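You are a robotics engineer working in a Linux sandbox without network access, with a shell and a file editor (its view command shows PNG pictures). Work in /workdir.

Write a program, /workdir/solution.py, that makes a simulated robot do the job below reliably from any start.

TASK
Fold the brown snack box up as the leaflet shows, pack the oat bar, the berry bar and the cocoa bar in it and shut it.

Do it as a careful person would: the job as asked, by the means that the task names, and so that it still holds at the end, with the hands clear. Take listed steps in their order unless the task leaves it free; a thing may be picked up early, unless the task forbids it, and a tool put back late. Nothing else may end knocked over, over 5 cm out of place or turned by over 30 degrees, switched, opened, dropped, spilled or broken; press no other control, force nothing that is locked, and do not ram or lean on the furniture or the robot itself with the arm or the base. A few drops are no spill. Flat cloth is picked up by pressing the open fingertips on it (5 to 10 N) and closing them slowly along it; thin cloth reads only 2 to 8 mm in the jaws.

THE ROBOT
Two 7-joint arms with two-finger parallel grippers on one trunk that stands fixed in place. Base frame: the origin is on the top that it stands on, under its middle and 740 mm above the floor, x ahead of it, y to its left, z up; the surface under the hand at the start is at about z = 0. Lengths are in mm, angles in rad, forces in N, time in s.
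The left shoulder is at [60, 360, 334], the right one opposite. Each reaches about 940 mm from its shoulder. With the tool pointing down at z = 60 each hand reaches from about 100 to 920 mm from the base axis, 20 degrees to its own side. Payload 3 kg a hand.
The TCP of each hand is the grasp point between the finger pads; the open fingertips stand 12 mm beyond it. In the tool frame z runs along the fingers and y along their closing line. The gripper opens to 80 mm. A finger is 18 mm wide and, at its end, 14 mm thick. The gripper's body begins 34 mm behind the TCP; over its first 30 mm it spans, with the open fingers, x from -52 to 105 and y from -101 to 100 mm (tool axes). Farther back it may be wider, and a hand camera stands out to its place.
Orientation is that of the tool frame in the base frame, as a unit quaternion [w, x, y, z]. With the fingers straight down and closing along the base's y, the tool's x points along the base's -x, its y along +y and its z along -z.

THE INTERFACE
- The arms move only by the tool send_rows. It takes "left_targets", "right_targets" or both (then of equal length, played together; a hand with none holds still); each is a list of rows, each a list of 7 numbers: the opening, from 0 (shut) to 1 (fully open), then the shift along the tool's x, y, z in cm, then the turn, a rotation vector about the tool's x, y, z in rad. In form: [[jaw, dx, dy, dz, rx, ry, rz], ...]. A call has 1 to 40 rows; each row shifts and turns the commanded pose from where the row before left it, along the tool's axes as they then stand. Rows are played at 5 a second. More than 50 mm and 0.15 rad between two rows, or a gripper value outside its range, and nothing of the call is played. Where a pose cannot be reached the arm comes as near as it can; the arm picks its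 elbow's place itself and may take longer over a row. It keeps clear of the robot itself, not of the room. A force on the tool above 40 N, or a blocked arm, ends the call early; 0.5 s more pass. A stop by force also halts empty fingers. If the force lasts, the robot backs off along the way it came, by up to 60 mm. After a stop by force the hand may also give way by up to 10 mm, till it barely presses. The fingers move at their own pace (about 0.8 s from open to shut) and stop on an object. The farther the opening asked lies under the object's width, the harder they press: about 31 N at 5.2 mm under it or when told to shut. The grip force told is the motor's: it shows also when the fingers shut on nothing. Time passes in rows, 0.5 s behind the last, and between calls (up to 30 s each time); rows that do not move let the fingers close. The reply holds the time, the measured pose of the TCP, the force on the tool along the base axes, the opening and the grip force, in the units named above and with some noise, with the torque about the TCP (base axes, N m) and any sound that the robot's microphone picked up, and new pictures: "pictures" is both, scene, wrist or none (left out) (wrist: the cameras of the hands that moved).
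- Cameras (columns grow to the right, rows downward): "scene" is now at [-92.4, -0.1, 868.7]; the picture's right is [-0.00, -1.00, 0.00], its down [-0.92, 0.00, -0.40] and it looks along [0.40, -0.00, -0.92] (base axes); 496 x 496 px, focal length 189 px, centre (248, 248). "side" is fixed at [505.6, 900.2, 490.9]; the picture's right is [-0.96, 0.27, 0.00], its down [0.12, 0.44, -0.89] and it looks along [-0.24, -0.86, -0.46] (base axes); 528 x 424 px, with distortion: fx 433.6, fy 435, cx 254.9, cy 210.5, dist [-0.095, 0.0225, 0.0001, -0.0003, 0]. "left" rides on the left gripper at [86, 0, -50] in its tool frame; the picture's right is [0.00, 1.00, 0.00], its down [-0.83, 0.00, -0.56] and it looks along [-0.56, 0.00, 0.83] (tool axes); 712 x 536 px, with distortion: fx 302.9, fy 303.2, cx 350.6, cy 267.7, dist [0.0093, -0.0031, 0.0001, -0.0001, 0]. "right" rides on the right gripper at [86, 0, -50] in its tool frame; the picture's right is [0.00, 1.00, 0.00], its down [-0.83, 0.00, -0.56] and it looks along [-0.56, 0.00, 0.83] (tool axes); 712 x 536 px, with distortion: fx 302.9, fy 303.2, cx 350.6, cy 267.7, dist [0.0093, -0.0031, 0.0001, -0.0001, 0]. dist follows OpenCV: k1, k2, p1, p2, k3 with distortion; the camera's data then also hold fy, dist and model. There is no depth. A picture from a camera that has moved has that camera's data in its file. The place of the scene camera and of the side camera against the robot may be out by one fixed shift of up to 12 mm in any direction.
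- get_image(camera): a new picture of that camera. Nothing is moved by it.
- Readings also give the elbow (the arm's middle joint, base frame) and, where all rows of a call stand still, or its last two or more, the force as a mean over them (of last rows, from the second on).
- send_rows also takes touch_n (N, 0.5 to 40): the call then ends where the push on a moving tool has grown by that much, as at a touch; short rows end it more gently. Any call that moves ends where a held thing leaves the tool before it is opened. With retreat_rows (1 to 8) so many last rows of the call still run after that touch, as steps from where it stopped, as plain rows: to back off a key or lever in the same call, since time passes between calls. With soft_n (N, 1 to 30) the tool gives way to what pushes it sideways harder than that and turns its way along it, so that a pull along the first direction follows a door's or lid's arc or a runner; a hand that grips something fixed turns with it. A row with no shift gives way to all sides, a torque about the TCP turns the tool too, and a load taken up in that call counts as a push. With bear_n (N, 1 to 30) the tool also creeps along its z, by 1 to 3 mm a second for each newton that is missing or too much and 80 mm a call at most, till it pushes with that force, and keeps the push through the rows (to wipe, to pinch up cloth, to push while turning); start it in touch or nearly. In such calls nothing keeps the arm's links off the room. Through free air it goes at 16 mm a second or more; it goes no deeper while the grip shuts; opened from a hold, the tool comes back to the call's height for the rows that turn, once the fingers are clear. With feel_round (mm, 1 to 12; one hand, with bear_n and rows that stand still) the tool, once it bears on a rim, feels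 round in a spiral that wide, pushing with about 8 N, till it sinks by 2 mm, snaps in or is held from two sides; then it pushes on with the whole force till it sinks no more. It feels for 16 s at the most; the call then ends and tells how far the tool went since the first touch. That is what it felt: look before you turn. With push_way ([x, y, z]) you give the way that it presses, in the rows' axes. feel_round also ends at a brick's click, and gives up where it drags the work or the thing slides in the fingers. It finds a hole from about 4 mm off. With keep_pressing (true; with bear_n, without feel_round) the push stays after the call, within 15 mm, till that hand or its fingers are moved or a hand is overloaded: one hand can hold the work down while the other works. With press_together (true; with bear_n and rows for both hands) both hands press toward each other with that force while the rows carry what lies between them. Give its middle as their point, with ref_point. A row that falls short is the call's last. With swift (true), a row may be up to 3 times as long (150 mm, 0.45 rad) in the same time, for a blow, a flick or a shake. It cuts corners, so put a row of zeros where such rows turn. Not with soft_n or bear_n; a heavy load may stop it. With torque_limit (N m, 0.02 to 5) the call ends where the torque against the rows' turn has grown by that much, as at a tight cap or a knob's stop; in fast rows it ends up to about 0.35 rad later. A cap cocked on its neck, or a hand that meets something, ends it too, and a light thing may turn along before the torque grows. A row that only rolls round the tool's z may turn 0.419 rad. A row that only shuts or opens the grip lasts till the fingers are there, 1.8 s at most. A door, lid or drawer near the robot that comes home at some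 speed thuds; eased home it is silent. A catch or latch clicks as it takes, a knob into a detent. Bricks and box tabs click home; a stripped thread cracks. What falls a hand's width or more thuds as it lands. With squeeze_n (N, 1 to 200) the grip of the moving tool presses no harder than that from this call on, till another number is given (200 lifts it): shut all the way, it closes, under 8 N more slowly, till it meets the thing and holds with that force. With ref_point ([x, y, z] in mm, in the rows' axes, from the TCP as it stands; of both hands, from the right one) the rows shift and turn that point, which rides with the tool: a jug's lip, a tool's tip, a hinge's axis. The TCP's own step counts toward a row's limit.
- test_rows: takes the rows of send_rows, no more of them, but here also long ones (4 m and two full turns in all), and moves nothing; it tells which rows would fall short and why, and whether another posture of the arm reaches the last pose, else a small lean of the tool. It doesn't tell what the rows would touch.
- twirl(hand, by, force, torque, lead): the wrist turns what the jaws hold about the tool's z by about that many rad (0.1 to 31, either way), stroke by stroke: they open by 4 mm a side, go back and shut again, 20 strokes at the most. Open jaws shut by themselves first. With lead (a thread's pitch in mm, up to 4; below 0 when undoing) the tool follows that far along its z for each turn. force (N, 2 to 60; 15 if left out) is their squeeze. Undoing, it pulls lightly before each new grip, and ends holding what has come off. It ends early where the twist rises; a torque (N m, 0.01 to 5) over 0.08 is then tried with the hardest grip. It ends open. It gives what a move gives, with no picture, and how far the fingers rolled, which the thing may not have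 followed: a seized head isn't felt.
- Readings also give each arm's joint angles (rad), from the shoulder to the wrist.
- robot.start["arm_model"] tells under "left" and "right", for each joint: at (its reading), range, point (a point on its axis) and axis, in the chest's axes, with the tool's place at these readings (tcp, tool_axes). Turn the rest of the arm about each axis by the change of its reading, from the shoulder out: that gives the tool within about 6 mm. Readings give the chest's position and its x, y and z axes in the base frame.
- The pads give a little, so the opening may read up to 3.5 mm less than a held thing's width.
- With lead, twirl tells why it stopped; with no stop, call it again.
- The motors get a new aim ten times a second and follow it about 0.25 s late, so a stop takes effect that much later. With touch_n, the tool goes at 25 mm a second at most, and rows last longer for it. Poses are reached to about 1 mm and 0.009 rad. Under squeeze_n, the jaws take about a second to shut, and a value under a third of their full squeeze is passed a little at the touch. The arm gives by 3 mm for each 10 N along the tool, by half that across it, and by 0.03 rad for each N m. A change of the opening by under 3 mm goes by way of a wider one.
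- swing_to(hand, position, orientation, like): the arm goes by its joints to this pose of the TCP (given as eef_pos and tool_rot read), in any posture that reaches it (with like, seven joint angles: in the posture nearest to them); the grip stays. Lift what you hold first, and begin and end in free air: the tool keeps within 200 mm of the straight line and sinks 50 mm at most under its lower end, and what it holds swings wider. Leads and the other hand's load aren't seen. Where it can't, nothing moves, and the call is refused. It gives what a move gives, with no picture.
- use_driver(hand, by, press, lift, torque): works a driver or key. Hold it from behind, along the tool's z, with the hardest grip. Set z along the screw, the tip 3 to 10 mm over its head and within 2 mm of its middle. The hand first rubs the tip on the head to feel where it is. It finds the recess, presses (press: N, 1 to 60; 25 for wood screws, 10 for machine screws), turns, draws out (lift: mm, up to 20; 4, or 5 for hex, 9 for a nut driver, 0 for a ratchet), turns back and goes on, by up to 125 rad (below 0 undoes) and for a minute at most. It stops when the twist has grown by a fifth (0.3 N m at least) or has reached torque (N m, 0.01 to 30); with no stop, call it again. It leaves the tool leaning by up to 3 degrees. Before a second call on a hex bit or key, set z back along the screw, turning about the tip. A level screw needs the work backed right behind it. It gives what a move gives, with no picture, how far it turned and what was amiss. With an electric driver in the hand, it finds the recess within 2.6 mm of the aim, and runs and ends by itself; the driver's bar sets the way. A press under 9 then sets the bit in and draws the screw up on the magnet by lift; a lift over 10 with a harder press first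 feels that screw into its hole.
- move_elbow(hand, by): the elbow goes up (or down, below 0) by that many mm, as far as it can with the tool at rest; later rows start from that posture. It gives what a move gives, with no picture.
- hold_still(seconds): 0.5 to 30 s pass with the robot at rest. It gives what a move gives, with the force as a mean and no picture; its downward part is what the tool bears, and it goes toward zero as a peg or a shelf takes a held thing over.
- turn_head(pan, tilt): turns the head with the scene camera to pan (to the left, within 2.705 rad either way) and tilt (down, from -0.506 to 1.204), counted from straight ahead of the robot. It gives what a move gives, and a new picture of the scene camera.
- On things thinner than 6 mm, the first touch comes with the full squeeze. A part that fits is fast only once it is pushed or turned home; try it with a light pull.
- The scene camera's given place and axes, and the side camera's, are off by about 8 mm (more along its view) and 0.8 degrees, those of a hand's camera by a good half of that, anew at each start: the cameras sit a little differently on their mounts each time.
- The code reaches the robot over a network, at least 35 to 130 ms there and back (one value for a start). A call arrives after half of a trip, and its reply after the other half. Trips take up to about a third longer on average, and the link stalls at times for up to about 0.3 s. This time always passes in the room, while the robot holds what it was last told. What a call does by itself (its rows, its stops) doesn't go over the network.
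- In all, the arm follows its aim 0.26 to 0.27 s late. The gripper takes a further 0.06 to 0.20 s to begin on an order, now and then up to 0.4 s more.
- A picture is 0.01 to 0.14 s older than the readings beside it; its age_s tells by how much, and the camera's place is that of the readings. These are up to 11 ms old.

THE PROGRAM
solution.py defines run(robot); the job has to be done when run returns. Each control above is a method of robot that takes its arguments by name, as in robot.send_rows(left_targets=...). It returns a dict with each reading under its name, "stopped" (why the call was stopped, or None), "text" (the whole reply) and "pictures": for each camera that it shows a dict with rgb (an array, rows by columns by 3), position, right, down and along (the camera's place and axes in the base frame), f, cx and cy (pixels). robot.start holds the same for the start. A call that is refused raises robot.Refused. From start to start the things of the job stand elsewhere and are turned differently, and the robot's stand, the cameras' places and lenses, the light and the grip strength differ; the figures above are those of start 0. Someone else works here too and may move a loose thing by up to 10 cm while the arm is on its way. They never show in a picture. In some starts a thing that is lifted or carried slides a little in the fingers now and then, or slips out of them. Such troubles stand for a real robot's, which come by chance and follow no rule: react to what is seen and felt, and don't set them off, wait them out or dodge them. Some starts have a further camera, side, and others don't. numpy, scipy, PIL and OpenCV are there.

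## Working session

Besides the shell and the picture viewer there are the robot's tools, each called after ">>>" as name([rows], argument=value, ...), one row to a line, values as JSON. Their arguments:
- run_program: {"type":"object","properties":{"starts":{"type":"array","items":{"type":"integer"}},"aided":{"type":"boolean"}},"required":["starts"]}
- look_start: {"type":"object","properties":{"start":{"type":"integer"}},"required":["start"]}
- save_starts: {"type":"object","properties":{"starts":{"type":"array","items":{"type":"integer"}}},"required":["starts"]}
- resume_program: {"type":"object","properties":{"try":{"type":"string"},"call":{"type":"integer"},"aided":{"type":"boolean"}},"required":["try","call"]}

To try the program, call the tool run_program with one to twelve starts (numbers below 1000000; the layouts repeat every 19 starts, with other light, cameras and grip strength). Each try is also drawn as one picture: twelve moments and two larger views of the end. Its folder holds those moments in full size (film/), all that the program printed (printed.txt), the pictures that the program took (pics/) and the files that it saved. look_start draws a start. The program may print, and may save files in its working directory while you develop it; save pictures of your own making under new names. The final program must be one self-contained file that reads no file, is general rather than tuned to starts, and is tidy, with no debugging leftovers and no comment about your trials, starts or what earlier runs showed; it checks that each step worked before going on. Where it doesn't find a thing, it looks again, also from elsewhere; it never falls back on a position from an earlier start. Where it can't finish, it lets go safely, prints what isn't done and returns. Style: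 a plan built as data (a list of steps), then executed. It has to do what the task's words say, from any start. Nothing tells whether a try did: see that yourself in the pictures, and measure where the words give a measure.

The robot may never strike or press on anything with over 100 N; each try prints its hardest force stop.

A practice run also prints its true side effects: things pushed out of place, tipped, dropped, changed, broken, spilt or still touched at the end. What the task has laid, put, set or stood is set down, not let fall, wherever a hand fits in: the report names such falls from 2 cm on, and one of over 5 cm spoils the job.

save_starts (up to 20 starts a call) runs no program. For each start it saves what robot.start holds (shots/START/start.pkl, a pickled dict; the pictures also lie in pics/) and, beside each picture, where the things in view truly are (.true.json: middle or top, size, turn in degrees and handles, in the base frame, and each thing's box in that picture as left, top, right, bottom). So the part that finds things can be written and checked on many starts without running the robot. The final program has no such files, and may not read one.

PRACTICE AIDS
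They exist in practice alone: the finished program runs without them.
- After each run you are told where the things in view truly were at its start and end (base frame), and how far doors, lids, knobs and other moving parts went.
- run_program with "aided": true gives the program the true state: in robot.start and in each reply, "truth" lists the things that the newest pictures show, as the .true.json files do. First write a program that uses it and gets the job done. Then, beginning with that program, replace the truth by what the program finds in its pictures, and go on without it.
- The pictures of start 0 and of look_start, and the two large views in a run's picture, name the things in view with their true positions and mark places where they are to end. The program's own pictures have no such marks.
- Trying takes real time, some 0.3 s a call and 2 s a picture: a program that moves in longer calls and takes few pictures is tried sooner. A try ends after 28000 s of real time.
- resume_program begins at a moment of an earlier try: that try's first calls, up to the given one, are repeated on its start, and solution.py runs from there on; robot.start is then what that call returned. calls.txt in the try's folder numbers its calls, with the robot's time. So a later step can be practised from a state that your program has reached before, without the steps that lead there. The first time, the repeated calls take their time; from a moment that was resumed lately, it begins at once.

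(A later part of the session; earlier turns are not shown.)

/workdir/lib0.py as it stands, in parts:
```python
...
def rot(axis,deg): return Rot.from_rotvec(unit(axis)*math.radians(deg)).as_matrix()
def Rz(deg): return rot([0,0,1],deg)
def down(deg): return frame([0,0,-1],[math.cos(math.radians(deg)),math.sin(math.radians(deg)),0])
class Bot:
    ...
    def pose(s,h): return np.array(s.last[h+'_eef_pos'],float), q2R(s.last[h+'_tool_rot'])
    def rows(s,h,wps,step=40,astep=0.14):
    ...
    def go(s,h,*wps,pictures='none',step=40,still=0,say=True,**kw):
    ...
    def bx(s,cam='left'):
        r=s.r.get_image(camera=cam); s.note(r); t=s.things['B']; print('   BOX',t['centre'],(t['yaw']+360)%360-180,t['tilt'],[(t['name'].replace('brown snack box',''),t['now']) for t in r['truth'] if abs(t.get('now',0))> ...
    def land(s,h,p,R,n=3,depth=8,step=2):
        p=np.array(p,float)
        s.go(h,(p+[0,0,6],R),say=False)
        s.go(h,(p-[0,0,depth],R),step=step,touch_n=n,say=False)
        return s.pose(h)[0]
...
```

>>> resume_program(try="runs/015_start4", call=23, aided=true)

```text
start 4: the program ran to its end; ended at 126 s after 30 calls; force stops 1, the hardest at 40 N; side effects: sb box is still touched; picture: runs/018_start4/film.png
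truly, at the start (base frame, mm): brown snack box middle [196.0, -119.0, 2.0], turned 143.0 degrees; oat bar middle [551.0, 444.0, 10.0], turned 60.0 degrees; brown snack box inside top [195.0, -120.0, 3.0], turned 143.0 degrees; berry bar middle [327.0, 366.0, 10.0], turned -175.0 degrees; cocoa bar middle [438.0, -478.0, 10.0], turned 58.0 degrees; battery pack middle [500.0, 270.0, 13.0], turned -168.0 degrees; leaflet middle [500.0, -63.0, 133.0], turned -91.0 degrees; charging chart middle [761.0, -50.0, 133.0], turned 90.0 degrees; battery pack middle [960.0, 150.0, 28.0], turned 90.0 degrees; brown snack box left front ear middle [355.0, -91.0, 2.0], turned to -0.0 degrees (shut 90.0, open 0.0); battery pack middle [960.0, 260.0, 28.0], turned 90.0 degrees; brown snack box left side middle [284.0, -185.0, 2.0], turned to 0.0 degrees (shut 90.0, open 0.0)
truly, at the end (base frame, mm): brown snack box middle [203.0, -46.0, 2.0], turned 148.0 degrees; oat bar middle [551.0, 444.0, 10.0], turned 60.0 degrees; brown snack box inside top [202.0, -47.0, 3.0], turned 148.0 degrees; berry bar middle [327.0, 366.0, 10.0], turned -175.0 degrees; cocoa bar middle [438.0, -478.0, 10.0], turned 58.0 degrees; brown snack box left side middle [297.0, -104.0, 2.0], turned to 1.2 degrees (shut 90.0, open 0.0); brown snack box right side middle [110.0, 12.0, 2.0], turned to 0.2 degrees (shut 90.0, open 0.0); brown snack box front wall middle [264.0, 52.0, 2.0], turned to 0.0 degrees (shut 90.0, open 0.0); brown snack box left back ear middle [236.0, -201.0, 2.0], turned to 0.2 degrees (shut 90.0, open 0.0); brown snack box back wall middle [142.0, -144.0, 2.0], turned to 0.0 degrees (shut 90.0, open 0.0); brown snack box right front ear middle [172.0, 112.0, 2.0], turned to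 0.0 degrees (shut 90.0, open 0.0); brown snack box left front ear middle [359.0, -4.0, 2.0], turned to 0.0 degrees (shut 90.0, open 0.0); brown snack box wall top middle [278.0, 75.0, 2.0], turned to -0.0 degrees (shut 90.0, open 0.0); brown snack box right back ear middle [49.0, -85.0, 2.0], turned to 0.2 degrees (shut 90.0, open 0.0); brown snack box inner wall middle [292.0, 97.0, 2.0], turned to -0.0 degrees (shut 90.0, open 0.0); leaflet middle [500.0, -63.0, 133.0], turned -91.0 degrees
truly, parts that move: brown snack box left front ear turns from 90 (shut) to 0 (open) degrees: -0 at the start, -0 to -0 on the way, 0 at the end; brown snack box left side turns from 90 (shut) to 0 (open) degrees: 0 at the start, 0 to 1.3 on the way, 1.2 at the end; brown snack box right side turns from 90 (shut) to 0 (open) degrees: 0.2 at the start, 0.2 to 0.2 on the way, 0.2 at the end; brown snack box left back ear turns from 90 (shut) to 0 (open) degrees: 0.2 at the start, 0.2 to 0.2 on the way, 0.2 at the end; brown snack box front wall turns from 90 (shut) to 0 (open) degrees: 0 at the start, 0 to 0 on the way, 0 at the end; brown snack box right front ear turns from 90 (shut) to 0 (open) degrees: 0 at the start, 0 to 0 on the way, 0 at the end; brown snack box back wall turns from 90 (shut) to 0 (open) degrees: 0.1 at the start, 0 to 0.1 on the way, 0 at the end; brown snack box wall top turns from 90 (shut) to 0 (open) degrees: -0 at the start, -0 to -0 on the way, -0 at the end
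   > stopped in row 4 (right hand): the force on the tool passed its limit at 40 N (the readings are from after the
 local [149.3   -6.52  12.6 ] F [ 0.09 -0.53 -0.5 ] FL [-0.3   0.87  5.9 ]
[0, 0, -1] local [149.38  -6.47  12.6 ] F [ 0.22 -0.92  1.8 ] FL [0.34 0.21 2.7 ]
[-13, 0, 0] local [136.15  -7.12  12.7 ] F [1.92 0.13 4.2 ] FL [-0.22 -0.6   2.6 ]
 local [119.2   -6.89  45.9 ] F [ 0.24 -0.2  -1.  ] FL [-1.01 -1.21  1.6 ]
   BOX [203.0, -46.0, 2.0] -32.0 0 []
   BOX [203.0, -46.0, 2.0] -32.0 0 []
90 local [ 96.23 -10.61  37.  ] F [-0.43  0.32 -0.2 ] FL [0.79 1.19 2.3 ]
   BOX [203.0, -46.0, 2.0] -32.0 0 []
   BOX [203.0, -46.0, 2.0] -32.0 0 []
105 local [87.49 -9.78 40.9 ] F [-0.01 -0.36  0.7 ] FL [-0.8   0.92  1.2 ]
   BOX [203.0, -46.0, 2.0] -32.0 0 []
   BOX [203.0, -46.0, 2.0] -32.0 0 []
120 local [ 79.51 -10.37  41.7 ] F [ 0.72 -0.03  0.2 ] FL [-0.56 -0.23  1.3 ]
   BOX [203.0, -46.0, 2.0] -32.0 0 []
   BOX [203.0, -46.0, 2.0] -32.0 0 []
135 local [65.54 -9.83 40.4 ] F [-0.46 -0.4  -0.3 ] FL [-0.66  0.3   1.9 ]
   BOX [203.0, -46.0, 2.0] -32.0 0 []
   BOX [203.0, -46.0, 2.0] -32.0 0 []
   BOX [203.0, -46.0, 2.0] -32.0 0 []
   BOX [203.0, -46.0, 2.0] -32.0 0 []
```

```bash
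cd /workdir; cat lib0.py > solution.py; cat >> solution.py <<'E'
def run(robot):
    b=Bot(robot); h='right'
    import io, contextlib
    p=np.array([330,-330,0.])
    b.go(h,(b.cmd[h][0]+[0,0,60],b.cmd[h][1]),say=False)
    b.go(h,(p+[0,0,100],down(-30)),say=False)
    for ty,tx,jaw in ((0,0,1),(-1,0,1),(2,0,1),(-4,0,1),(-4,3,1),(0,3,1),(-10,0,1),(-10,8,1),(-4,0,0),(0,0,0)):
        b.jaw[h]=jaw
        R=down(-30)@rot([0,1,0],ty)@rot([1,0,0],tx)
        stops=0; n=0; zs=[]; fs=[]
        with contextlib.redirect_stdout(io.StringIO()):
          for k in range(4):
            q=p+[k*7,k*5,0]
            zt=12.3+8.7*abs(math.sin(math.radians(ty)))+(50 if jaw else 10)*abs(math.sin(math.radians(tx)))
            b.go(h,(q+[0,0,zt+8],R),say=False,still=1)
            r=b.go(h,(q+[0,0,zt-5],R),step=2,touch_n=3,say=False); stops+='limit' in r['text']; n+=1
            z=b.pose(h)[0][2]; zs.append(z)
            for j in range(3):
                q1=np.array([q[0]+(8 if j%2==0 else 0),q[1],zs[0]-1.5])
                r=b.go(h,(q1,R),step=2,still=2,say=False); stops+='limit' in r['text']; n+=1; fs.append(r[h+'_contact_force'][2])
            b.go(h,(q+[0,0,zt+8],R),say=False)
        print(ty,tx,jaw,'stops',stops,'of',n,np.array(zs),np.array(fs).round(0))
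E
```

```text
(no output)
```

>>> resume_program(try="runs/015_start4", call=23, aided=true)

```text
start 4: the program ran to its end; ended at 442 s after 242 calls; force stops 0; side effects: sb box is still touched; picture: runs/019_start4/film.png
truly, at the start (base frame, mm): brown snack box middle [196.0, -119.0, 2.0], turned 143.0 degrees; oat bar middle [551.0, 444.0, 10.0], turned 60.0 degrees; brown snack box inside top [195.0, -120.0, 3.0], turned 143.0 degrees; berry bar middle [327.0, 366.0, 10.0], turned -175.0 degrees; cocoa bar middle [438.0, -478.0, 10.0], turned 58.0 degrees; battery pack middle [500.0, 270.0, 13.0], turned -168.0 degrees; leaflet middle [500.0, -63.0, 133.0], turned -91.0 degrees; charging chart middle [761.0, -50.0, 133.0], turned 90.0 degrees; battery pack middle [960.0, 150.0, 28.0], turned 90.0 degrees; brown snack box left front ear middle [355.0, -91.0, 2.0], turned to -0.0 degrees (shut 90.0, open 0.0); battery pack middle [960.0, 260.0, 28.0], turned 90.0 degrees; brown snack box left side middle [284.0, -185.0, 2.0], turned to 0.0 degrees (shut 90.0, open 0.0)
truly, at the end (base frame, mm): brown snack box middle [211.0, -50.0, 2.0], turned 148.0 degrees; oat bar middle [551.0, 444.0, 10.0], turned 60.0 degrees; brown snack box inside top [210.0, -51.0, 3.0], turned 148.0 degrees; berry bar middle [327.0, 366.0, 10.0], turned -175.0 degrees; cocoa bar middle [438.0, -478.0, 10.0], turned 58.0 degrees; brown snack box right side middle [117.0, 8.0, 2.0], turned to 0.2 degrees (shut 90.0, open 0.0); brown snack box front wall middle [271.0, 48.0, 2.0], turned to 0.0 degrees (shut 90.0, open 0.0); brown snack box right front ear middle [179.0, 108.0, 2.0], turned to 0.0 degrees (shut 90.0, open 0.0); brown snack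 box back wall middle [150.0, -148.0, 2.0], turned to 0.1 degrees (shut 90.0, open 0.0); brown snack box wall top middle [285.0, 71.0, 2.0], turned to -0.0 degrees (shut 90.0, open 0.0); brown snack box right back ear middle [57.0, -90.0, 2.0], turned to 0.3 degrees (shut 90.0, open 0.0); brown snack box left side middle [304.0, -108.0, 2.0], turned to 0.1 degrees (shut 90.0, open 0.0); brown snack box left back ear middle [244.0, -205.0, 2.0], turned to 0.2 degrees (shut 90.0, open 0.0); brown snack box inner wall middle [299.0, 93.0, 2.0], turned to -0.0 degrees (shut 90.0, open 0.0); brown snack box left lid wing middle [175.0, -297.0, 2.0], turned to 0.0 degrees (shut 90.0, open 0.0); brown snack box left front ear middle [366.0, -8.0, 2.0], turned to -0.0 degrees (shut 90.0, open 0.0)
truly, parts that move: brown snack box left front ear turns from 90 (shut) to 0 (open) degrees: -0 at the start, -0 to -0 on the way, -0 at the end; brown snack box left side turns from 90 (shut) to 0 (open) degrees: 0 at the start, 0 to 0.2 on the way, 0.1 at the end; brown snack box right side turns from 90 (shut) to 0 (open) degrees: 0.2 at the start, 0.2 to 0.2 on the way, 0.2 at the end; brown snack box left back ear turns from 90 (shut) to 0 (open) degrees: 0.2 at the start, 0.2 to 0.2 on the way, 0.2 at the end; brown snack box front wall turns from 90 (shut) to 0 (open) degrees: 0 at the start, 0 to 0 on the way, 0 at the end; brown snack box right front ear turns from 90 (shut) to 0 (open) degrees: 0 at the start, 0 to 0 on the way, 0 at the end; brown snack box back wall turns from 90 (shut) to 0 (open) degrees: 0.1 at the start, 0.1 to 0.1 on the way, 0.1 at the end; brown snack box wall top turns from 90 (shut) to 0 (open) degrees: -0 at the start, -0 to -0 on the way, -0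 at the end
0 0 1 stops 0 of 16 [21.8 20.6 19.4 18.4] [-0.  0.  0.  0. -0.  0.  0. -0.  0. -1.  0.  1.]
-1 0 1 stops 0 of 16 [18.3 19.1 19.5 19.4] [ 0.  1. -0.  0.  0. -0.  0. -0. -0.  0. -1. -0.]
2 0 1 stops 0 of 16 [19.7 19.  18.9 18. ] [ 1. -0.  0. -0. -1. -0. -0.  1.  0.  1. -0. -0.]
-4 0 1 stops 0 of 16 [19.1 18.2 18.  19.2] [ 0. -0.  0.  0.  0. -0. -0.  0. -0. -0.  0. -1.]
-4 3 1 stops 0 of 16 [20.9 20.7 19.8 19.5] [ 0. -1. -0.  0.  0. -0. -0.  0.  0.  0.  0. -1.]
0 3 1 stops 0 of 16 [23.5 25.5 23.5 23.6] [-0.  0.  0. -0. -0.  0.  1.  0.  0. -0.  0.  1.]
-10 0 1 stops 0 of 16 [23.3 23.6 22.8 22.6] [ 0.  0. -1.  0.  0. -0. -0. -1. -0.  0. -1. -0.]
-10 8 1 stops 0 of 16 [28.  29.1 28.4 29.7] [-0. -1.  1. -0.  0.  0. -0. -0.  1. -0. -0. -1.]
-4 0 0 stops 0 of 16 [21.9 21.4 19.9 19.5] [ 0.  0. -0. -0. -0. -0.  0.  0. -0. -0. -1. -0.]
0 0 0 stops 0 of 16 [19.5 18.3 17.2 16.7] [-0. -0. -0.  0.  0. -0.  0. -0. -0.  1.  1. -0.]
```

```bash
cd /workdir; sed -i 's/p=np.array(\[330,-330,0.\])/p=np.array([375,-360,0.])/; s/q=p+\[k\*7,k\*5,0\]/q=p+[k*5,-k*3,0]/; s/down(-30)/down(0)/g' solution.py; sed -n '/^def run/,$p' solution.py | head -12
```

```text
def run(robot):
    b=Bot(robot); h='right'
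    import io, contextlib
    p=np.array([375,-360,0.])
    b.go(h,(b.cmd[h][0]+[0,0,60],b.cmd[h][1]),say=False)
    b.go(h,(p+[0,0,100],down(0)),say=False)
    for ty,tx,jaw in ((0,0,1),(-1,0,1),(2,0,1),(-4,0,1),(-4,3,1),(0,3,1),(-10,0,1),(-10,8,1),(-4,0,0),(0,0,0)):
        b.jaw[h]=jaw
        R=down(0)@rot([0,1,0],ty)@rot([1,0,0],tx)
        stops=0; n=0; zs=[]; fs=[]
        with contextlib.redirect_stdout(io.StringIO()):
          for k in range(4):
```

>>> resume_program(try="runs/015_start4", call=23, aided=true)

```text
start 4: the program ran to its end; ended at 387 s after 242 calls; force stops 43, the hardest at 40 N; side effects: none; picture: runs/020_start4/film.png
truly, at the start (base frame, mm): brown snack box middle [196.0, -119.0, 2.0], turned 143.0 degrees; oat bar middle [551.0, 444.0, 10.0], turned 60.0 degrees; brown snack box inside top [195.0, -120.0, 3.0], turned 143.0 degrees; berry bar middle [327.0, 366.0, 10.0], turned -175.0 degrees; cocoa bar middle [438.0, -478.0, 10.0], turned 58.0 degrees; battery pack middle [500.0, 270.0, 13.0], turned -168.0 degrees; leaflet middle [500.0, -63.0, 133.0], turned -91.0 degrees; charging chart middle [761.0, -50.0, 133.0], turned 90.0 degrees; battery pack middle [960.0, 150.0, 28.0], turned 90.0 degrees; brown snack box left front ear middle [355.0, -91.0, 2.0], turned to -0.0 degrees (shut 90.0, open 0.0); battery pack middle [960.0, 260.0, 28.0], turned 90.0 degrees; brown snack box left side middle [284.0, -185.0, 2.0], turned to 0.0 degrees (shut 90.0, open 0.0)
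truly, at the end (base frame, mm): brown snack box middle [210.0, -49.0, 2.0], turned 148.0 degrees; oat bar middle [551.0, 444.0, 10.0], turned 60.0 degrees; brown snack box inside top [209.0, -50.0, 3.0], turned 148.0 degrees; berry bar middle [327.0, 366.0, 10.0], turned -175.0 degrees; cocoa bar middle [438.0, -478.0, 10.0], turned 58.0 degrees; brown snack box right side middle [117.0, 10.0, 2.0], turned to 0.1 degrees (shut 90.0, open 0.0); brown snack box front wall middle [271.0, 49.0, 2.0], turned to 0.0 degrees (shut 90.0, open 0.0); brown snack box right front ear middle [179.0, 109.0, 2.0], turned to -0.0 degrees (shut 90.0, open 0.0); brown snack box back wall middle [149.0, -146.0, 2.0], turned to 0.0 degrees (shut 90.0, open 0.0); brown snack box wall top middle [285.0, 72.0, 2.0], turned to -0.0 degrees (shut 90.0, open 0.0); brown snack box right back ear middle [56.0, -88.0, 2.0], turned to 0.2 degrees (shut 90.0, open 0.0); brown snack box left side middle [304.0, -107.0, 2.0], turned to 0.1 degrees (shut 90.0, open 0.0); brown snack box inner wall middle [299.0, 95.0, 2.0], turned to -0.0 degrees (shut 90.0, open 0.0); brown snack box left front ear middle [366.0, -7.0, 2.0], turned to -0.0 degrees (shut 90.0, open 0.0); brown snack box left back ear middle [243.0, -204.0, 2.0], turned to 0.1 degrees (shut 90.0, open 0.0); brown snack box left lid wing middle [175.0, -296.0, 2.0], turned to 0.0 degrees (shut 90.0, open 0.0)
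truly, parts that move: brown snack box left front ear turns from 90 (shut) to 0 (open) degrees: -0 at the start, -0 to -0 on the way, -0 at the end; brown snack box left side turns from 90 (shut) to 0 (open) degrees: 0 at the start, 0 to 0.2 on the way, 0.1 at the end; brown snack box right side turns from 90 (shut) to 0 (open) degrees: 0.2 at the start, 0.1 to 0.2 on the way, 0.1 at the end; brown snack box left back ear turns from 90 (shut) to 0 (open) degrees: 0.2 at the start, 0.1 to 0.2 on the way, 0.1 at the end; brown snack box front wall turns from 90 (shut) to 0 (open) degrees: 0 at the start, 0 to 0 on the way, 0 at the end; brown snack box right front ear turns from 90 (shut) to 0 (open) degrees: 0 at the start, 0 to 0 on the way, -0 at the end; brown snack box back wall turns from 90 (shut) to 0 (open) degrees: 0.1 at the start, 0 to 0.1 on the way, 0 at the end; brown snack box wall top turns from 90 (shut) to 0 (open) degrees: -0 at the start, -0 to -0 on the way, -0 at the end
0 0 1 stops 6 of 16 [12.5 12.4 12.5 12.3] [-1.  5. -1.  1.  5. -1.  1.  8.  1.  2.  4.  1.]
-1 0 1 stops 6 of 16 [12.5 12.3 12.5 12.5] [ 2.  6.  4.  1.  4.  5. 14.  7. -0.  0.  4.  1.]
2 0 1 stops 7 of 16 [12.7 12.5 12.7 12.8] [ 3.  3.  1.  1.  5. -1.  5.  5.  1.  0.  7. -0.]
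-4 0 1 stops 7 of 16 [12.7 12.9 13.3 13. ] [ 0.  4.  0. -0.  2.  2. 10.  6.  9.  1. 10.  3.]
-4 3 1 stops 0 of 16 [15.6 16.1 15.7 15.9] [3. 3. 3. 7. 5. 4. 4. 2. 4. 2. 3. 2.]
0 3 1 stops 1 of 16 [15.  15.3 15.  15.5] [ 6.  3.  6.  4.  2.  5.  7.  5. -1.  9.  4.  6.]
-10 0 1 stops 5 of 16 [13.8 13.7 13.7 13.7] [ 4.  4.  0.  8.  4.  1.  7.  4.  1.  1.  2. -1.]
-10 8 1 stops 0 of 16 [20.8 20.8 21.1 21.4] [3. 1. 1. 8. 3. 7. 8. 3. 4. 4. 3. 5.]
-4 0 0 stops 7 of 16 [13.1 13.  13.  13. ] [ 0.  3.  9.  1.  3.  0.  1.  2.  1. -0.  4.  1.]
0 0 0 stops 4 of 16 [12.5 12.4 12.3 12.4] [13.  7.  1.  5.  4.  0.  5.  3.  2. -1.  0.  8.]
```

```bash
cd /workdir; cat lib0.py > solution.py; cat >> solution.py <<'E'
def run(robot):
    b=Bot(robot); h='right'
    c,a=np.array([210,-48.4,0]),-31.7; B=Rz(a)
    W=lambda *p: c+B@np.array(p,float)
    def st(tag=''):
        print(tag,'local',B.T@(b.pose('right')[0]-c),'F',B.T@b.last['right_contact_force'],'FL',B.T@b.last['left_contact_force'])
    def rel(d,R,**kw):
        b.go('right',(b.cmd['right'][0]+B@np.array(d,float),R),say=False,**kw); st(d)
    RR=B@rot([0,1,0],-1.5)@rot([1,0,0],4)@down(0)
    b.jaw[h]=0
    b.go(h,(W(150,-10,25),RR),say=False,still=3)
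    b.land(h,W(150,-10,13.3),RR); st()
    rel([0,0,-1],RR,still=2)
    rel([-12,0,0],RR,step=2,still=3)
    p0=b.cmd[h][0]; wp=[]
    for th in (4,10,18,27,36,45,52):
        t=math.radians(th); wp.append((p0+B@[44*(math.cos(t)-1),0,44*math.sin(t)],RR))
    b.go(h,*wp,say=False,still=0); st(); b.bx(h)
    b.go('right',(W(150,-10,50),RR),step=6,say=False); b.bx(h)
    b.go('right',(W(150,-10,16),RR),step=10,say=False)
    for th in (90,105,120,135):
        t=math.radians(th)
        if th<=90: q=(86.5+1.5+8+48.5*math.cos(t),-10,12+25)
        else: q=(86.5+8+1.5+28/math.tan(t),-10,12+29.5)
        b.go('right',(W(*q),RR),step=4,still=6,say=False); st(th)
        b.bx('right')
        b.go('right',(W(140,-10,25),RR),step=6,say=False)
        b.bx('right')
    robot.hold_still(seconds=10); b.bx('right')
    robot.hold_still(seconds=30); b.bx('right')
E
```

```text
(no output)
```

>>> resume_program(try="runs/015_start4", call=23, aided=true)

```text
start 4: the program ran to its end; ended at 113 s after 30 calls; force stops 1, the hardest at 42 N; side effects: none; picture: runs/021_start4/film.png
truly, at the start (base frame, mm): brown snack box middle [196.0, -119.0, 2.0], turned 143.0 degrees; oat bar middle [551.0, 444.0, 10.0], turned 60.0 degrees; brown snack box inside top [195.0, -120.0, 3.0], turned 143.0 degrees; berry bar middle [327.0, 366.0, 10.0], turned -175.0 degrees; cocoa bar middle [438.0, -478.0, 10.0], turned 58.0 degrees; battery pack middle [500.0, 270.0, 13.0], turned -168.0 degrees; leaflet middle [500.0, -63.0, 133.0], turned -91.0 degrees; charging chart middle [761.0, -50.0, 133.0], turned 90.0 degrees; battery pack middle [960.0, 150.0, 28.0], turned 90.0 degrees; brown snack box left front ear middle [355.0, -91.0, 2.0], turned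 to -0.0 degrees (shut 90.0, open 0.0); battery pack middle [960.0, 260.0, 28.0], turned 90.0 degrees; brown snack box left side middle [284.0, -185.0, 2.0], turned to 0.0 degrees (shut 90.0, open 0.0)
truly, at the end (base frame, mm): brown snack box middle [184.0, -34.0, 2.0], turned 148.0 degrees; oat bar middle [551.0, 444.0, 10.0], turned 60.0 degrees; brown snack box inside top [183.0, -36.0, 3.0], turned 148.0 degrees; berry bar middle [327.0, 366.0, 10.0], turned -175.0 degrees; cocoa bar middle [438.0, -478.0, 10.0], turned 58.0 degrees; brown snack box left side middle [276.0, -92.0, 9.0], turned to 19.1 degrees (shut 90.0, open 0.0); brown snack box right side middle [90.0, 23.0, 2.0], turned to 0.4 degrees (shut 90.0, open 0.0); brown snack box front wall middle [244.0, 64.0, 2.0], turned to 0.2 degrees (shut 90.0, open 0.0); brown snack box left back ear middle [216.0, -189.0, 9.0], turned to 0.2 degrees (shut 90.0, open 0.0); brown snack box back wall middle [123.0, -133.0, 2.0], turned to -0.0 degrees (shut 90.0, open 0.0); brown snack box wall top middle [258.0, 87.0, 2.0], turned to -0.0 degrees (shut 90.0, open 0.0); brown snack box left front ear middle [338.0, 9.0, 9.0], turned to 0.0 degrees (shut 90.0, open 0.0); brown snack box right front ear middle [152.0, 123.0, 2.0], turned to 0.1 degrees (shut 90.0, open 0.0); brown snack box inner wall middle [272.0, 109.0, 2.0], turned to -0.0 degrees (shut 90.0, open 0.0); brown snack box right back ear middle [30.0, -74.0, 2.0], turned to 0.3 degrees (shut 90.0, open 0.0); leaflet middle [500.0, -63.0, 133.0], turned -91.0 degrees
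truly, parts that move: brown snack box left front ear turns from 90 (shut) to 0 (open) degrees: -0 at the start, -0 to -0 on the way, 0 at the end; brown snack box left side turns from 90 (shut) to 0 (open) degrees: 0 at the start, 0 to 48.2 on the way, 19.1 at the end; brown snack box right side turns from 90 (shut) to 0 (open) degrees: 0.2 at the start, 0.2 to 0.4 on the way, 0.4 at the end; brown snack box left back ear turns from 90 (shut) to 0 (open) degrees: 0.2 at the start, 0.2 to 0.2 on the way, 0.2 at the end; brown snack box front wall turns from 90 (shut) to 0 (open) degrees: 0 at the start, 0 to 0.2 on the way, 0.2 at the end; brown snack box right front ear turns from 90 (shut) to 0 (open) degrees: 0 at the start, 0 to 0.1 on the way, 0.1 at the end; brown snack box back wall turns from 90 (shut) to 0 (open) degrees: 0.1 at the start, 0 to 0.1 on the way, -0 at the end; brown snack box wall top turns from 90 (shut) to 0 (open) degrees: -0 at the start, -0 to -0 on the way, -0 at the end
 local [148.8   -7.42  13.3 ] F [ 0.47 -0.77  0.2 ] FL [-4.62  1.96 24.9 ]
[0, 0, -1] local [149.75  -7.06  13.4 ] F [-0.65 -0.28  3.  ] FL [-3.51  1.12 25.1 ]
[-12, 0, 0] local [141.81  -7.15  13.4 ] F [13.13 -0.71  1.7 ] FL [-5.15  2.82 24.6 ]
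 local [125.47  -7.72  48.5 ] F [14.61 -2.73  6.4 ] FL [-7.68  1.02 24.2 ]
   BOX [209.0, -48.0, 2.0] -32.0 0 [(' left side', 48.2)]
   BOX [209.0, -48.0, 2.0] -32.0 0 [(' left side', 19.7)]
   > stopped in row 11 (right hand): the force on the tool passed its limit at 42 N (the readings are from after th
90 local [126.95 -10.1   36.8 ] F [0.41 0.49 0.7 ] FL [0.56 0.23 6.4 ]
   BOX [201.0, -43.0, 2.0] -32.0 0 [(' left side', 20.8)]
   BOX [202.0, -43.0, 2.0] -32.0 0 [(' left side', 20.8)]
   > stopped in row 9 (left hand): the arm was blocked (arm near the other arm); the commanded pose is now the meas
105 local [114.81 -10.43  33.3 ] F [-0.28 -0.88  0.7 ] FL [-0.13  0.39  0.2 ]
   BOX [188.0, -37.0, 2.0] -32.0 0 [(' left side', 20.9)]
   BOX [188.0, -37.0, 2.0] -32.0 0 [(' left side', 20.9)]
   > stopped in row 10 (left hand): the arm was blocked (arm near the other arm); the commanded pose is now the mea
120 local [110.29 -10.16  33.6 ] F [ 0.57 -0.35  0.6 ] FL [ 0.72 -0.03  0.2 ]
   BOX [188.0, -37.0, 2.0] -32.0 0 [(' left side', 20.9)]
   BOX [188.0, -37.0, 2.0] -32.0 0 [(' left side', 19.8)]
   > stopped in row 10 (left hand): the arm was blocked (arm near the other arm); the commanded pose is now the mea
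135 local [109.04 -10.23  31.9 ] F [ 0.07 -0.31  0.4 ] FL [ 0.22  0.6  -0.9 ]
   BOX [184.0, -34.0, 2.0] -32.0 0 [(' left side', 19.1)]
   BOX [184.0, -34.0, 2.0] -32.0 0 [(' left side', 19.1)]
   BOX [184.0, -34.0, 2.0] -32.0 0 [(' left side', 19.1)]
   BOX [184.0, -34.0, 2.0] -32.0 0 [(' left side', 19.1)]
```

```bash
cd /workdir; grep -n "blocked" runs/021_start4/printed.txt | head -3; ls runs/021_start4/film; sed -n '/^def run/,$p' runs/015_start4/solution.py | head -20
```

```text
11:   > stopped in row 9 (left hand): the arm was blocked (arm near the other arm); the commanded pose is now the meas
15:   > stopped in row 10 (left hand): the arm was blocked (arm near the other arm); the commanded pose is now the mea
19:   > stopped in row 10 (left hand): the arm was blocked (arm near the other arm); the commanded pose is now the mea
00_36s.png
01_41s.png
02_41s.png
03_49s.png
04_54s.png
05_61s.png
06_61s.png
07_67s.png
08_82s.png
09_113s.png
10_113s.png
11_113s.png
def run(robot):
    b=Bot(robot); h='right'
    c,a=b.bx('left'); B=Rz(a)
    W=lambda *p: c+B@np.array(p,float)
    def st(tag=''):
        print(tag,'local',B.T@(b.pose('right')[0]-c),'F',B.T@b.last['right_contact_force'],'FL',B.T@b.last['left_contact_force'])
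    def rel(d,R,**kw):
        b.go('right',(b.cmd['right'][0]+B@np.array(d,float),R),say=False,**kw); st(d)
    RL=B@rot([0,1,0],-15)@down(180)
    b.go('left',(W(-40,10,40),RL),say=False)
    b.land('left',W(-40,10,17.2),RL); b.keep('left',25)
    RR=B@rot([0,1,0],2)@down(0)
    b.go('right',([330,-280,300],down(180)),say=False)
    b.go('right',([330,-250,250],down(-100)),(W(160,-20,200),RR),(W(120,-20,40),RR),say=False)
    b.land(h,W(115,-20,15.3),RR); st()
    rel([0,0,0],RR,still=10,bear_n=6)
    for i in range(3): rel([3,0,0],RR,step=1,still=3,bear_n=6)
    rel([0,0,10],RR,step=5)
    b.go(h,(W(147,-20,25),RR),say=False)
    b.land(h,W(147,-20,12.3),RR); st()
```

View /workdir/runs/021_start4/film.png

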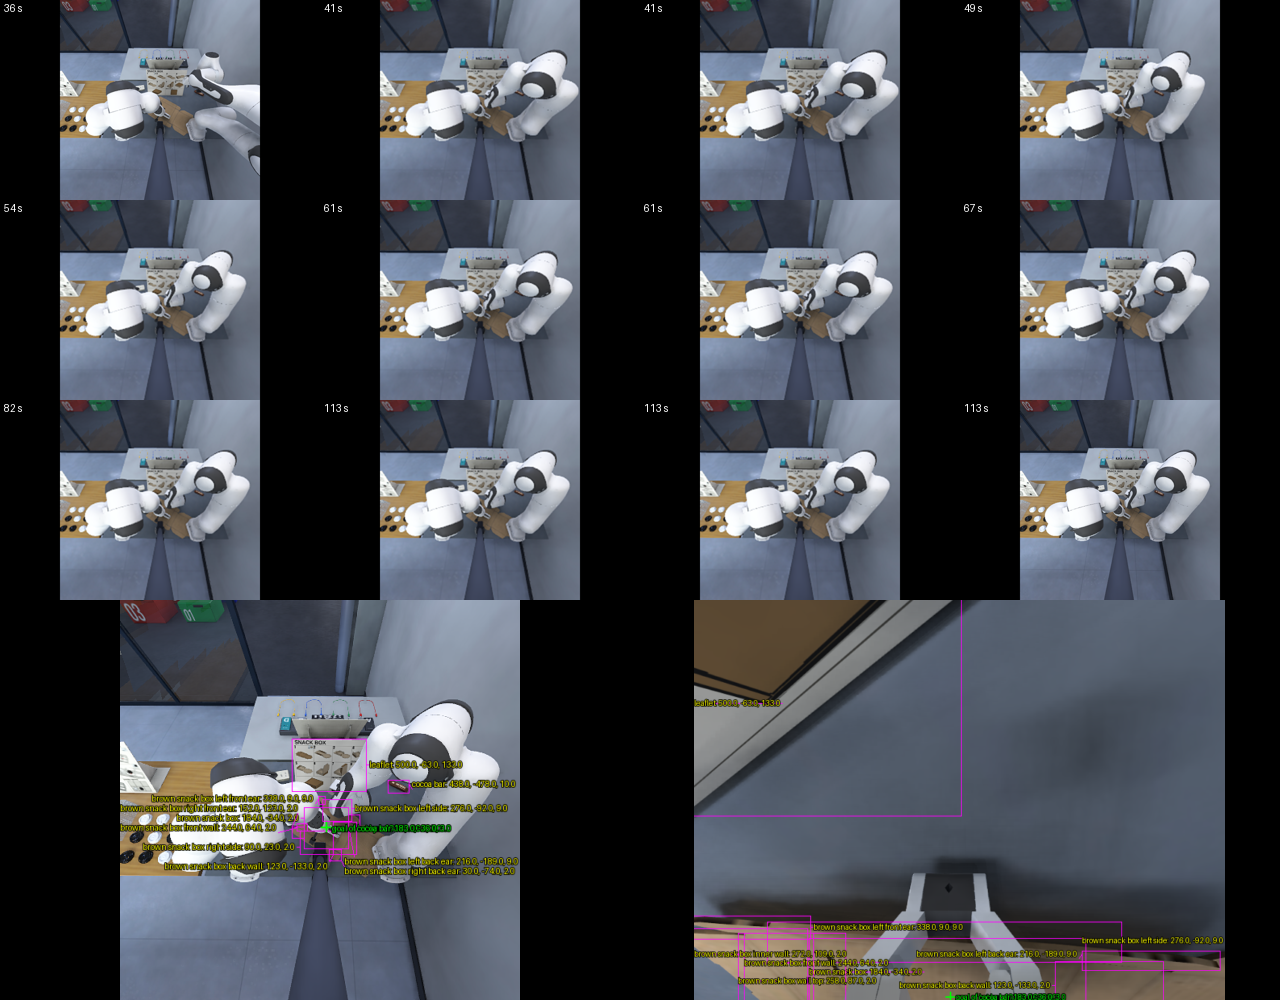

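```bash
cd /workdir; cat lib0.py > solution.py; cat >> solution.py <<'E'
def run(robot):
    b=Bot(robot)
    import io, contextlib, pickle
    L=np.array([230,40,120.]); rec=[]
    b.go('left',(L,down(180)),say=False)
    b.go('right',([330,-280,300],down(180)),say=False)
    b.go('right',([260,-260,250],down(180)),say=False)
    first=True
    for al,tl in ((180,0),(90,0),(90,20),(90,40),(180,20),(180,40),(270,0)):
      b.go('left',(L,rot([1,0,0],-tl)@down(al)),say=False)
      for ar in (180,270):
        R=down(ar)
        b.go('right',([230,-280,120],R),say=False)
        if first:
            print(robot.test_rows(right_targets=b.rows('right',[([230,0,120],R)],10))['text'])
        with contextlib.redirect_stdout(io.StringIO()):
            r=b.go('right',([230,30,120],R),step=8)
        if first: print(r['text'][:600]); first=False
        print(al,tl,ar,'gap',b.pose('left')[0]-b.pose('right')[0],r['stopped'],'near' in r['text'],r['right_contact_force'])
        rec.append((r['left_joint angles'],r['right_joint angles']))
        b.cmd={h:b.pose(h) for h in b.cmd}
        b.go('right',([230,-280,120],R),say=False)
    pickle.dump(rec,open('near1.pkl','wb'))
E
```

```text
(no output)
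```

>>> resume_program(try="runs/005_start4", call=16, aided=true)

```text
start 4: the program ran to its end; ended at 136 s after 53 calls; force stops 1, the hardest at 40 N; side effects: none; picture: runs/022_start4/film.png
truly, at the start (base frame, mm): brown snack box middle [196.0, -119.0, 2.0], turned 143.0 degrees; oat bar middle [551.0, 444.0, 10.0], turned 60.0 degrees; brown snack box inside top [195.0, -120.0, 3.0], turned 143.0 degrees; berry bar middle [327.0, 366.0, 10.0], turned -175.0 degrees; cocoa bar middle [438.0, -478.0, 10.0], turned 58.0 degrees; battery pack middle [500.0, 270.0, 13.0], turned -168.0 degrees; leaflet middle [500.0, -63.0, 133.0], turned -91.0 degrees; charging chart middle [761.0, -50.0, 133.0], turned 90.0 degrees; battery pack middle [960.0, 150.0, 28.0], turned 90.0 degrees; brown snack box left front ear middle [355.0, -91.0, 2.0], turned to -0.0 degrees (shut 90.0, open 0.0); battery pack middle [960.0, 260.0, 28.0], turned 90.0 degrees; brown snack box left side middle [284.0, -185.0, 2.0], turned to 0.0 degrees (shut 90.0, open 0.0)
truly, at the end (base frame, mm): brown snack box middle [210.0, -48.0, 2.0], turned 148.0 degrees; oat bar middle [551.0, 444.0, 10.0], turned 60.0 degrees; brown snack box inside top [209.0, -50.0, 3.0], turned 148.0 degrees; berry bar middle [327.0, 366.0, 10.0], turned -175.0 degrees; cocoa bar middle [438.0, -478.0, 10.0], turned 58.0 degrees; brown snack box front wall middle [270.0, 50.0, 2.0], turned to 0.0 degrees (shut 90.0, open 0.0); brown snack box left back ear middle [243.0, -204.0, 2.0], turned to 0.2 degrees (shut 90.0, open 0.0); brown snack box wall top middle [284.0, 72.0, 2.0], turned to -0.0 degrees (shut 90.0, open 0.0); brown snack box right front ear middle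 [178.0, 109.0, 2.0], turned to 0.0 degrees (shut 90.0, open 0.0); brown snack box inner wall middle [298.0, 95.0, 2.0], turned to -0.0 degrees (shut 90.0, open 0.0); brown snack box back wall middle [149.0, -147.0, 2.0], turned to -0.0 degrees (shut 90.0, open 0.0); brown snack box left side middle [303.0, -106.0, 2.0], turned to 0.2 degrees (shut 90.0, open 0.0); brown snack box right side middle [116.0, 9.0, 2.0], turned to 0.2 degrees (shut 90.0, open 0.0); brown snack box left lid wing middle [175.0, -296.0, 2.0], turned to 0.0 degrees (shut 90.0, open 0.0); brown snack box left front ear middle [365.0, -6.0, 2.0], turned to 0.0 degrees (shut 90.0, open 0.0); brown snack box lid middle [91.0, -240.0, 2.0], turned to 0.0 degrees (shut 90.0, open 0.0)
truly, parts that move: brown snack box left front ear turns from 90 (shut) to 0 (open) degrees: -0 at the start, -0 to -0 on the way, 0 at the end; brown snack box left side turns from 90 (shut) to 0 (open) degrees: 0 at the start, 0 to 0.2 on the way, 0.2 at the end; brown snack box front wall turns from 90 (shut) to 0 (open) degrees: 0 at the start, 0 to 0 on the way, 0 at the end; brown snack box wall top turns from 90 (shut) to 0 (open) degrees: -0 at the start, -0 to -0 on the way, -0 at the end; brown snack box right side turns from 90 (shut) to 0 (open) degrees: 0.2 at the start, 0.2 to 0.2 on the way, 0.2 at the end; brown snack box right front ear turns from 90 (shut) to 0 (open) degrees: 0 at the start, 0 to 0 on the way, 0 at the end; brown snack box inner wall turns from 90 (shut) to 0 (open) degrees: -0 at the start, -0 to -0 on the way, -0 at the end; brown snack box back wall turns from 90 (shut) to 0 (open) degrees: -0 at the start, -0 to -0 on the way, -0 at the end
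 at its end (1 is at the sh
90 0 270 gap [ -8.  110.8 -15.2] None False [0.6, 0.0, -0.7]
   > right hand out of reach, approached as far as the arm can: row 3 (row 3: joint 4 at its end (1 is at the shoul
90 20 180 gap [ -3.  207.2 -10.8] None False [0.1, -0.3, -0.2]
   > right hand out of reach, approached as far as the arm can: row 1 (row 1: joint 4 at its end (1 is at the shoul
   > right hand out of reach, approached as far as the arm can: row 11 (row 11: the arm would meet the other arm; s
90 20 270 gap [ -4.1 208.3 -13.3] None False [-0.2, 0.5, 0.5]
   > right hand out of reach, approached as far as the arm can: row 1 (row 1: joint 4 at its end (1 is at the shoul
90 40 180 gap [-24.2 118.   -8.8] None False [0.2, 0.8, -0.2]
   > right hand out of reach, approached as far as the arm can: row 4 (row 4: joint 4 at its end (1 is at the shoul
90 40 270 gap [-25.8 100.4  -2.9] None False [-0.4, 0.6, -0.3]
   > right hand out of reach, approached as far as the arm can: row 4 (row 4: joint 4 at its end (1 is at the shoul
180 20 180 gap [-12.2 212.4  -2. ] None False [0.1, -0.4, 0.6]
   > right hand out of reach, approached as far as the arm can: row 1 (row 1: joint 4 at its end (1 is at the shoul
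180 20 270 gap [-11.9 212.1  -1. ] None False [0.1, 1.1, -0.2]
   > right hand out of reach, approached as far as the arm can: row 1 (row 1: joint 4 at its end (1 is at the shoul
180 40 180 gap [-19.6 132.6   5.4] stopped in row 15 (right hand): the force on the tool passed its limit at 40 N (the readings are from after the stop); the commanded pose is now the measured one False [-0.1, -0.3, -1.0]
   > right hand out of reach, approached as far as the arm can: row 3 (row 3: joint 4 at its end (1 is at the shoul
180 40 270 gap [-17.3  81.1   2.4] None False [-2.3, -19.0, -2.1]
   > right hand out of reach, approached as far as the arm can: row 5 (row 5: joint 4 at its end (1 is at the shoul
   > left hand out of reach, approached as far as the arm can: row 9 (row 9: the arm would meet the other arm; shor
   > right hand out of reach, approached as far as the arm can: row 1 (row 1: the arm would meet the other arm; sho
270 0 180 gap [ -2.2 207.7  -3.3] None False [0.1, -0.2, 0.2]
   > right hand out of reach, approached as far as the arm can: row 1 (row 1: joint 4 at its end (1 is at the shoul
270 0 270 gap [ -0.3 207.4  -2.9] None False [0.1, 0.7, 0.0]
   > right hand out of reach, approached as far as the arm can: row 1 (row 1: joint 4 at its end (1 is at the shoul
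```

```bash
cd /workdir; cut -c1-900 runs/022_start4/printed.txt | head -40
```

```text
   > right hand out of reach, approached as far as the arm can: row 1 (row 1: joint 2, 4 at its end (1 is at the sh
right hand would fall short: row 16, 17, 18, 19, 20, 21, 22, 23, 24, 25, 26, 27, 28 (row 16: the arm would meet the other arm; short by 5.0 mm and 0.0 rad; no clear posture reaches the last pose from here)
clock: 37.0
left_eef_pos: [229.9, 40.0, 118.6]
left_tool_rot: [0.0, 0.001, 1.0, 0.001]
left_contact_force: [-0.5, -0.2, 0.4]
left_wrist_torque: [-0.03, -0.01, -0.01]
left_width: 79.9
left_finger_force: 0.1
left_joint angles: [0.574, -0.08, 0.536, 2.845, 0.11, 0.37, 1.005]
left_elbow: [75.0, 302.3, 655.0]
right_eef_pos: [257.9, -105.4, 241.7]
right_tool_rot: [-0.002, 0.001, 1.0, 0.0]
right_contact_force: [0.8, -0.7, -1.0]
right_wrist_torque: [0.0, 0.02, 0.0]
right_width: 80.1
right_finger_force: 0.1
right_joint angles: [-0.309, -1.428, 1.164, 2.772, 1.14, 1.583, 0.031]
right_elbow: [-214.1, -19
180 0 180 gap [ -28.   145.4 -123.1] None False [0.8, -0.7, -1.0]
   > right hand out of reach, approached as far as the arm can: row 4 (row 4: joint 2, 4 at its end (1 is at the sh
180 0 270 gap [-14.1 145.3 -67. ] None False [3.2, -30.8, 4.1]
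   > right hand out of reach, approached as far as the arm can: row 3 (row 3: joint 2, 4 at its end (1 is at the sh
90 0 180 gap [ -9.8 159.1 -28.3] None False [0.4, -2.6, 0.3]
   > right hand out of reach, approached as far as the arm can: row 2 (row 2: joint 2, 4 at its end (1 is at the sh
90 0 270 gap [ -8.  110.8 -15.2] None False [0.6, 0.0, -0.7]
   > right hand out of reach, approached as far as the arm can: row 3 (row 3: joint 4 at its end (1 is at the shoul
90 20 180 gap [ -3.  207.2 -10.8] None False [0.1, -0.3, -0.2]
   > right hand out of reach, approached as far as the arm can: row 1 (row 1: joint 4 at its end (1 is at the shoul
   > right hand out of reach, approached as far as the arm can: row 11 (row 11: the arm would meet the other arm; s
90 20 270 gap [ -4.1 208.3 -13.3] None False [-0.2, 0.5, 0.5]
   > right hand out of reach, approached as far as the arm can: row 1 (row 1: joint 4 at its end (1 is at the shoul
90 40 180 gap [-24.2 118.   -8.8] None False [0.2, 0.8, -0.2]
   > right hand out of reach, approached as far as the arm can: row 4 (row 4: joint 4 at its end (1 is at the shoul
90 40 270 gap [-25.8 100.4  -2.9] None False [-0.4, 0.6, -0.3]
   > right hand out of reach, approached as far as the arm can: row 4 (row 4: joint 4 at its end (1 is at the shoul
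180 20 180 gap [-12.2 212.4  -2. ] None False [0.1, -0.4, 0.6]
   > right hand out of reach, approached as far as the arm can: row 1 (row 1: joint 4 at its end (1 is at the shoul
180 20 270 gap [-11.9 212.1  -1. ] None False [0.1, 1.1, -0.2]
   > right hand out of reach, approached as far as the arm can: row 1 (row 1: joint 4 at its end (1 is at the shoul
```

```bash
cd /workdir; cat > lay.py <<'E'
import json,glob,numpy as np,cv2
def layout(s):
    T={}
    for f in glob.glob(f'shots/{s}/pics/*.true.json'):
        for t in json.load(open(f))['things']:
            if 'yaw' in t and 'centre' in t and not (t['name']=='battery pack' and t['centre'][0]>800): T[t['name']]=t
    return T
half=[(0,195),(84,192),(88.5,146),(88.5,91),(90.5,149),(133,140),(135,88),(135,-88),(133,-143),(88,-143),(84,-140),(123,-187),(123,-291),(82,-306),(67,-353),(0,-353)]
OUT=np.array(half+[(-u,v) for u,v in half[::-1]],float)
def draw(s,sc=0.3):
    T=layout(s); W,H=int(1500*sc),int(850*sc); im=np.full((H,W,3),255,'u1')
    px=lambda P: np.c_[(750-P[:,1])*sc,(720-P[:,0])*sc].round().astype('i4')
    def tf(P,c,a): a=np.radians(a); return P@np.array([[np.cos(a),np.sin(a)],[-np.sin(a),np.cos(a)]])+np.array(c[:2])
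    for n,t in T.items():
        if n=='brown snack box':
            cv2.fillPoly(im,[px(tf(OUT,t['centre'],t['yaw']-180))],(120,170,210)); col=(0,60,120)
        else: col={'oat bar':(0,200,230),'berry bar':(200,0,160),'cocoa bar':(20,40,80)}.get(n,(120,120,120))
        a,b=t['size'][0]/2,t['size'][1]/2
        cv2.polylines(im,[px(tf(np.array([[a,b],[-a,b],[-a,-b],[a,-b]]),t['centre'],t['yaw']))],True,col,2 if 'bar' in n else 1)
    for c,r in (((-15,0),55),((50,360),90),((50,-360),90)): cv2.circle(im,tuple(int(x) for x in px(np.array([c],float))[0]),int(r*sc),(0,0,0),1)
    cv2.putText(im,str(s),(5,20),0,0.7,(0,0,0),2); cv2.rectangle(im,(0,0),(W-1,H-1),(0,0,0))
    return im
if __name__=='__main__':
    ims=[draw(s) for s in range(19)]; ims.append(ims[0]*0+255)
    cv2.imwrite('pics/lay.png',np.vstack([np.hstack(ims[i:i+4]) for i in range(0,20,4)]))
    for s in range(19):
        T=layout(s); f=lambda n:(T[n]['centre'][:2],T[n]['yaw']) if n in T else None
        print(s,f('brown snack box'),f('leaflet'),f('battery pack'),f('charging chart'))
E
python3 lay.py
```

```text
0 ([191.0, -192.0], 169.0) ([461.0, -100.0], -82.0) ([500.0, 270.0], -168.0) ([761.0, -50.0], 90.0)
1 ([40.0, 192.0], -179.0) ([402.0, 109.0], -86.0) ([450.0, 420.0], -168.0) ([711.0, 100.0], 90.0)
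2 ([191.0, -168.0], 161.0) ([477.0, -139.0], -93.0) ([500.0, 170.0], -168.0) ([761.0, -150.0], 90.0)
3 ([163.0, 128.0], 167.0) ([473.0, -60.0], -96.0) ([500.0, 370.0], -168.0) ([761.0, 50.0], 90.0)
4 ([196.0, -119.0], 143.0) ([500.0, -63.0], -91.0) ([500.0, 270.0], -168.0) ([761.0, -50.0], 90.0)
5 ([106.0, -195.0], -174.0) ([484.0, -136.0], -88.0) ([500.0, 170.0], -168.0) ([761.0, -150.0], 90.0)
6 ([120.0, -201.0], -176.0) ([388.0, -236.0], -83.0) ([450.0, 120.0], -168.0) ([711.0, -200.0], 90.0)
7 ([89.0, -167.0], 177.0) ([405.0, -145.0], -94.0) ([500.0, 170.0], -168.0) ([761.0, -150.0], 90.0)
8 ([180.0, -29.0], -177.0) ([415.0, -79.0], -89.0) ([500.0, 270.0], -168.0) ([761.0, -50.0], 90.0)
9 ([210.0, -82.0], -180.0) ([450.0, -187.0], -89.0) ([500.0, 170.0], -168.0) ([761.0, -150.0], 90.0)
10 ([217.0, 30.0], -166.0) ([462.0, 45.0], -83.0) ([500.0, 370.0], -168.0) ([761.0, 50.0], 90.0)
11 ([141.0, 140.0], 174.0) ([478.0, 29.0], -81.0) ([500.0, 370.0], -168.0) ([761.0, 50.0], 90.0)
12 ([181.0, -109.0], 155.0) ([493.0, -141.0], -95.0) ([500.0, 220.0], -168.0) ([761.0, -100.0], 90.0)
13 ([48.0, -175.0], 160.0) ([383.0, -141.0], -97.0) ([450.0, 220.0], -168.0) ([711.0, -100.0], 90.0)
14 ([56.0, 173.0], 179.0) ([434.0, 100.0], -92.0) ([450.0, 420.0], -168.0) ([711.0, 100.0], 90.0)
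15 ([100.0, 163.0], -172.0) ([430.0, 77.0], -93.0) ([450.0, 420.0], -168.0) ([711.0, 100.0], 90.0)
16 ([43.0, 179.0], 160.0) ([366.0, 21.0], -87.0) ([450.0, 420.0], -168.0) ([711.0, 100.0], 90.0)
17 ([126.0, -176.0], -156.0) ([503.0, -212.0], -86.0) ([500.0, 170.0], -168.0) ([761.0, -150.0], 90.0)
18 ([229.0, -226.0], -170.0) ([514.0, -160.0], -90.0) ([500.0, 170.0], -168.0) ([761.0, -150.0], 90.0)
```

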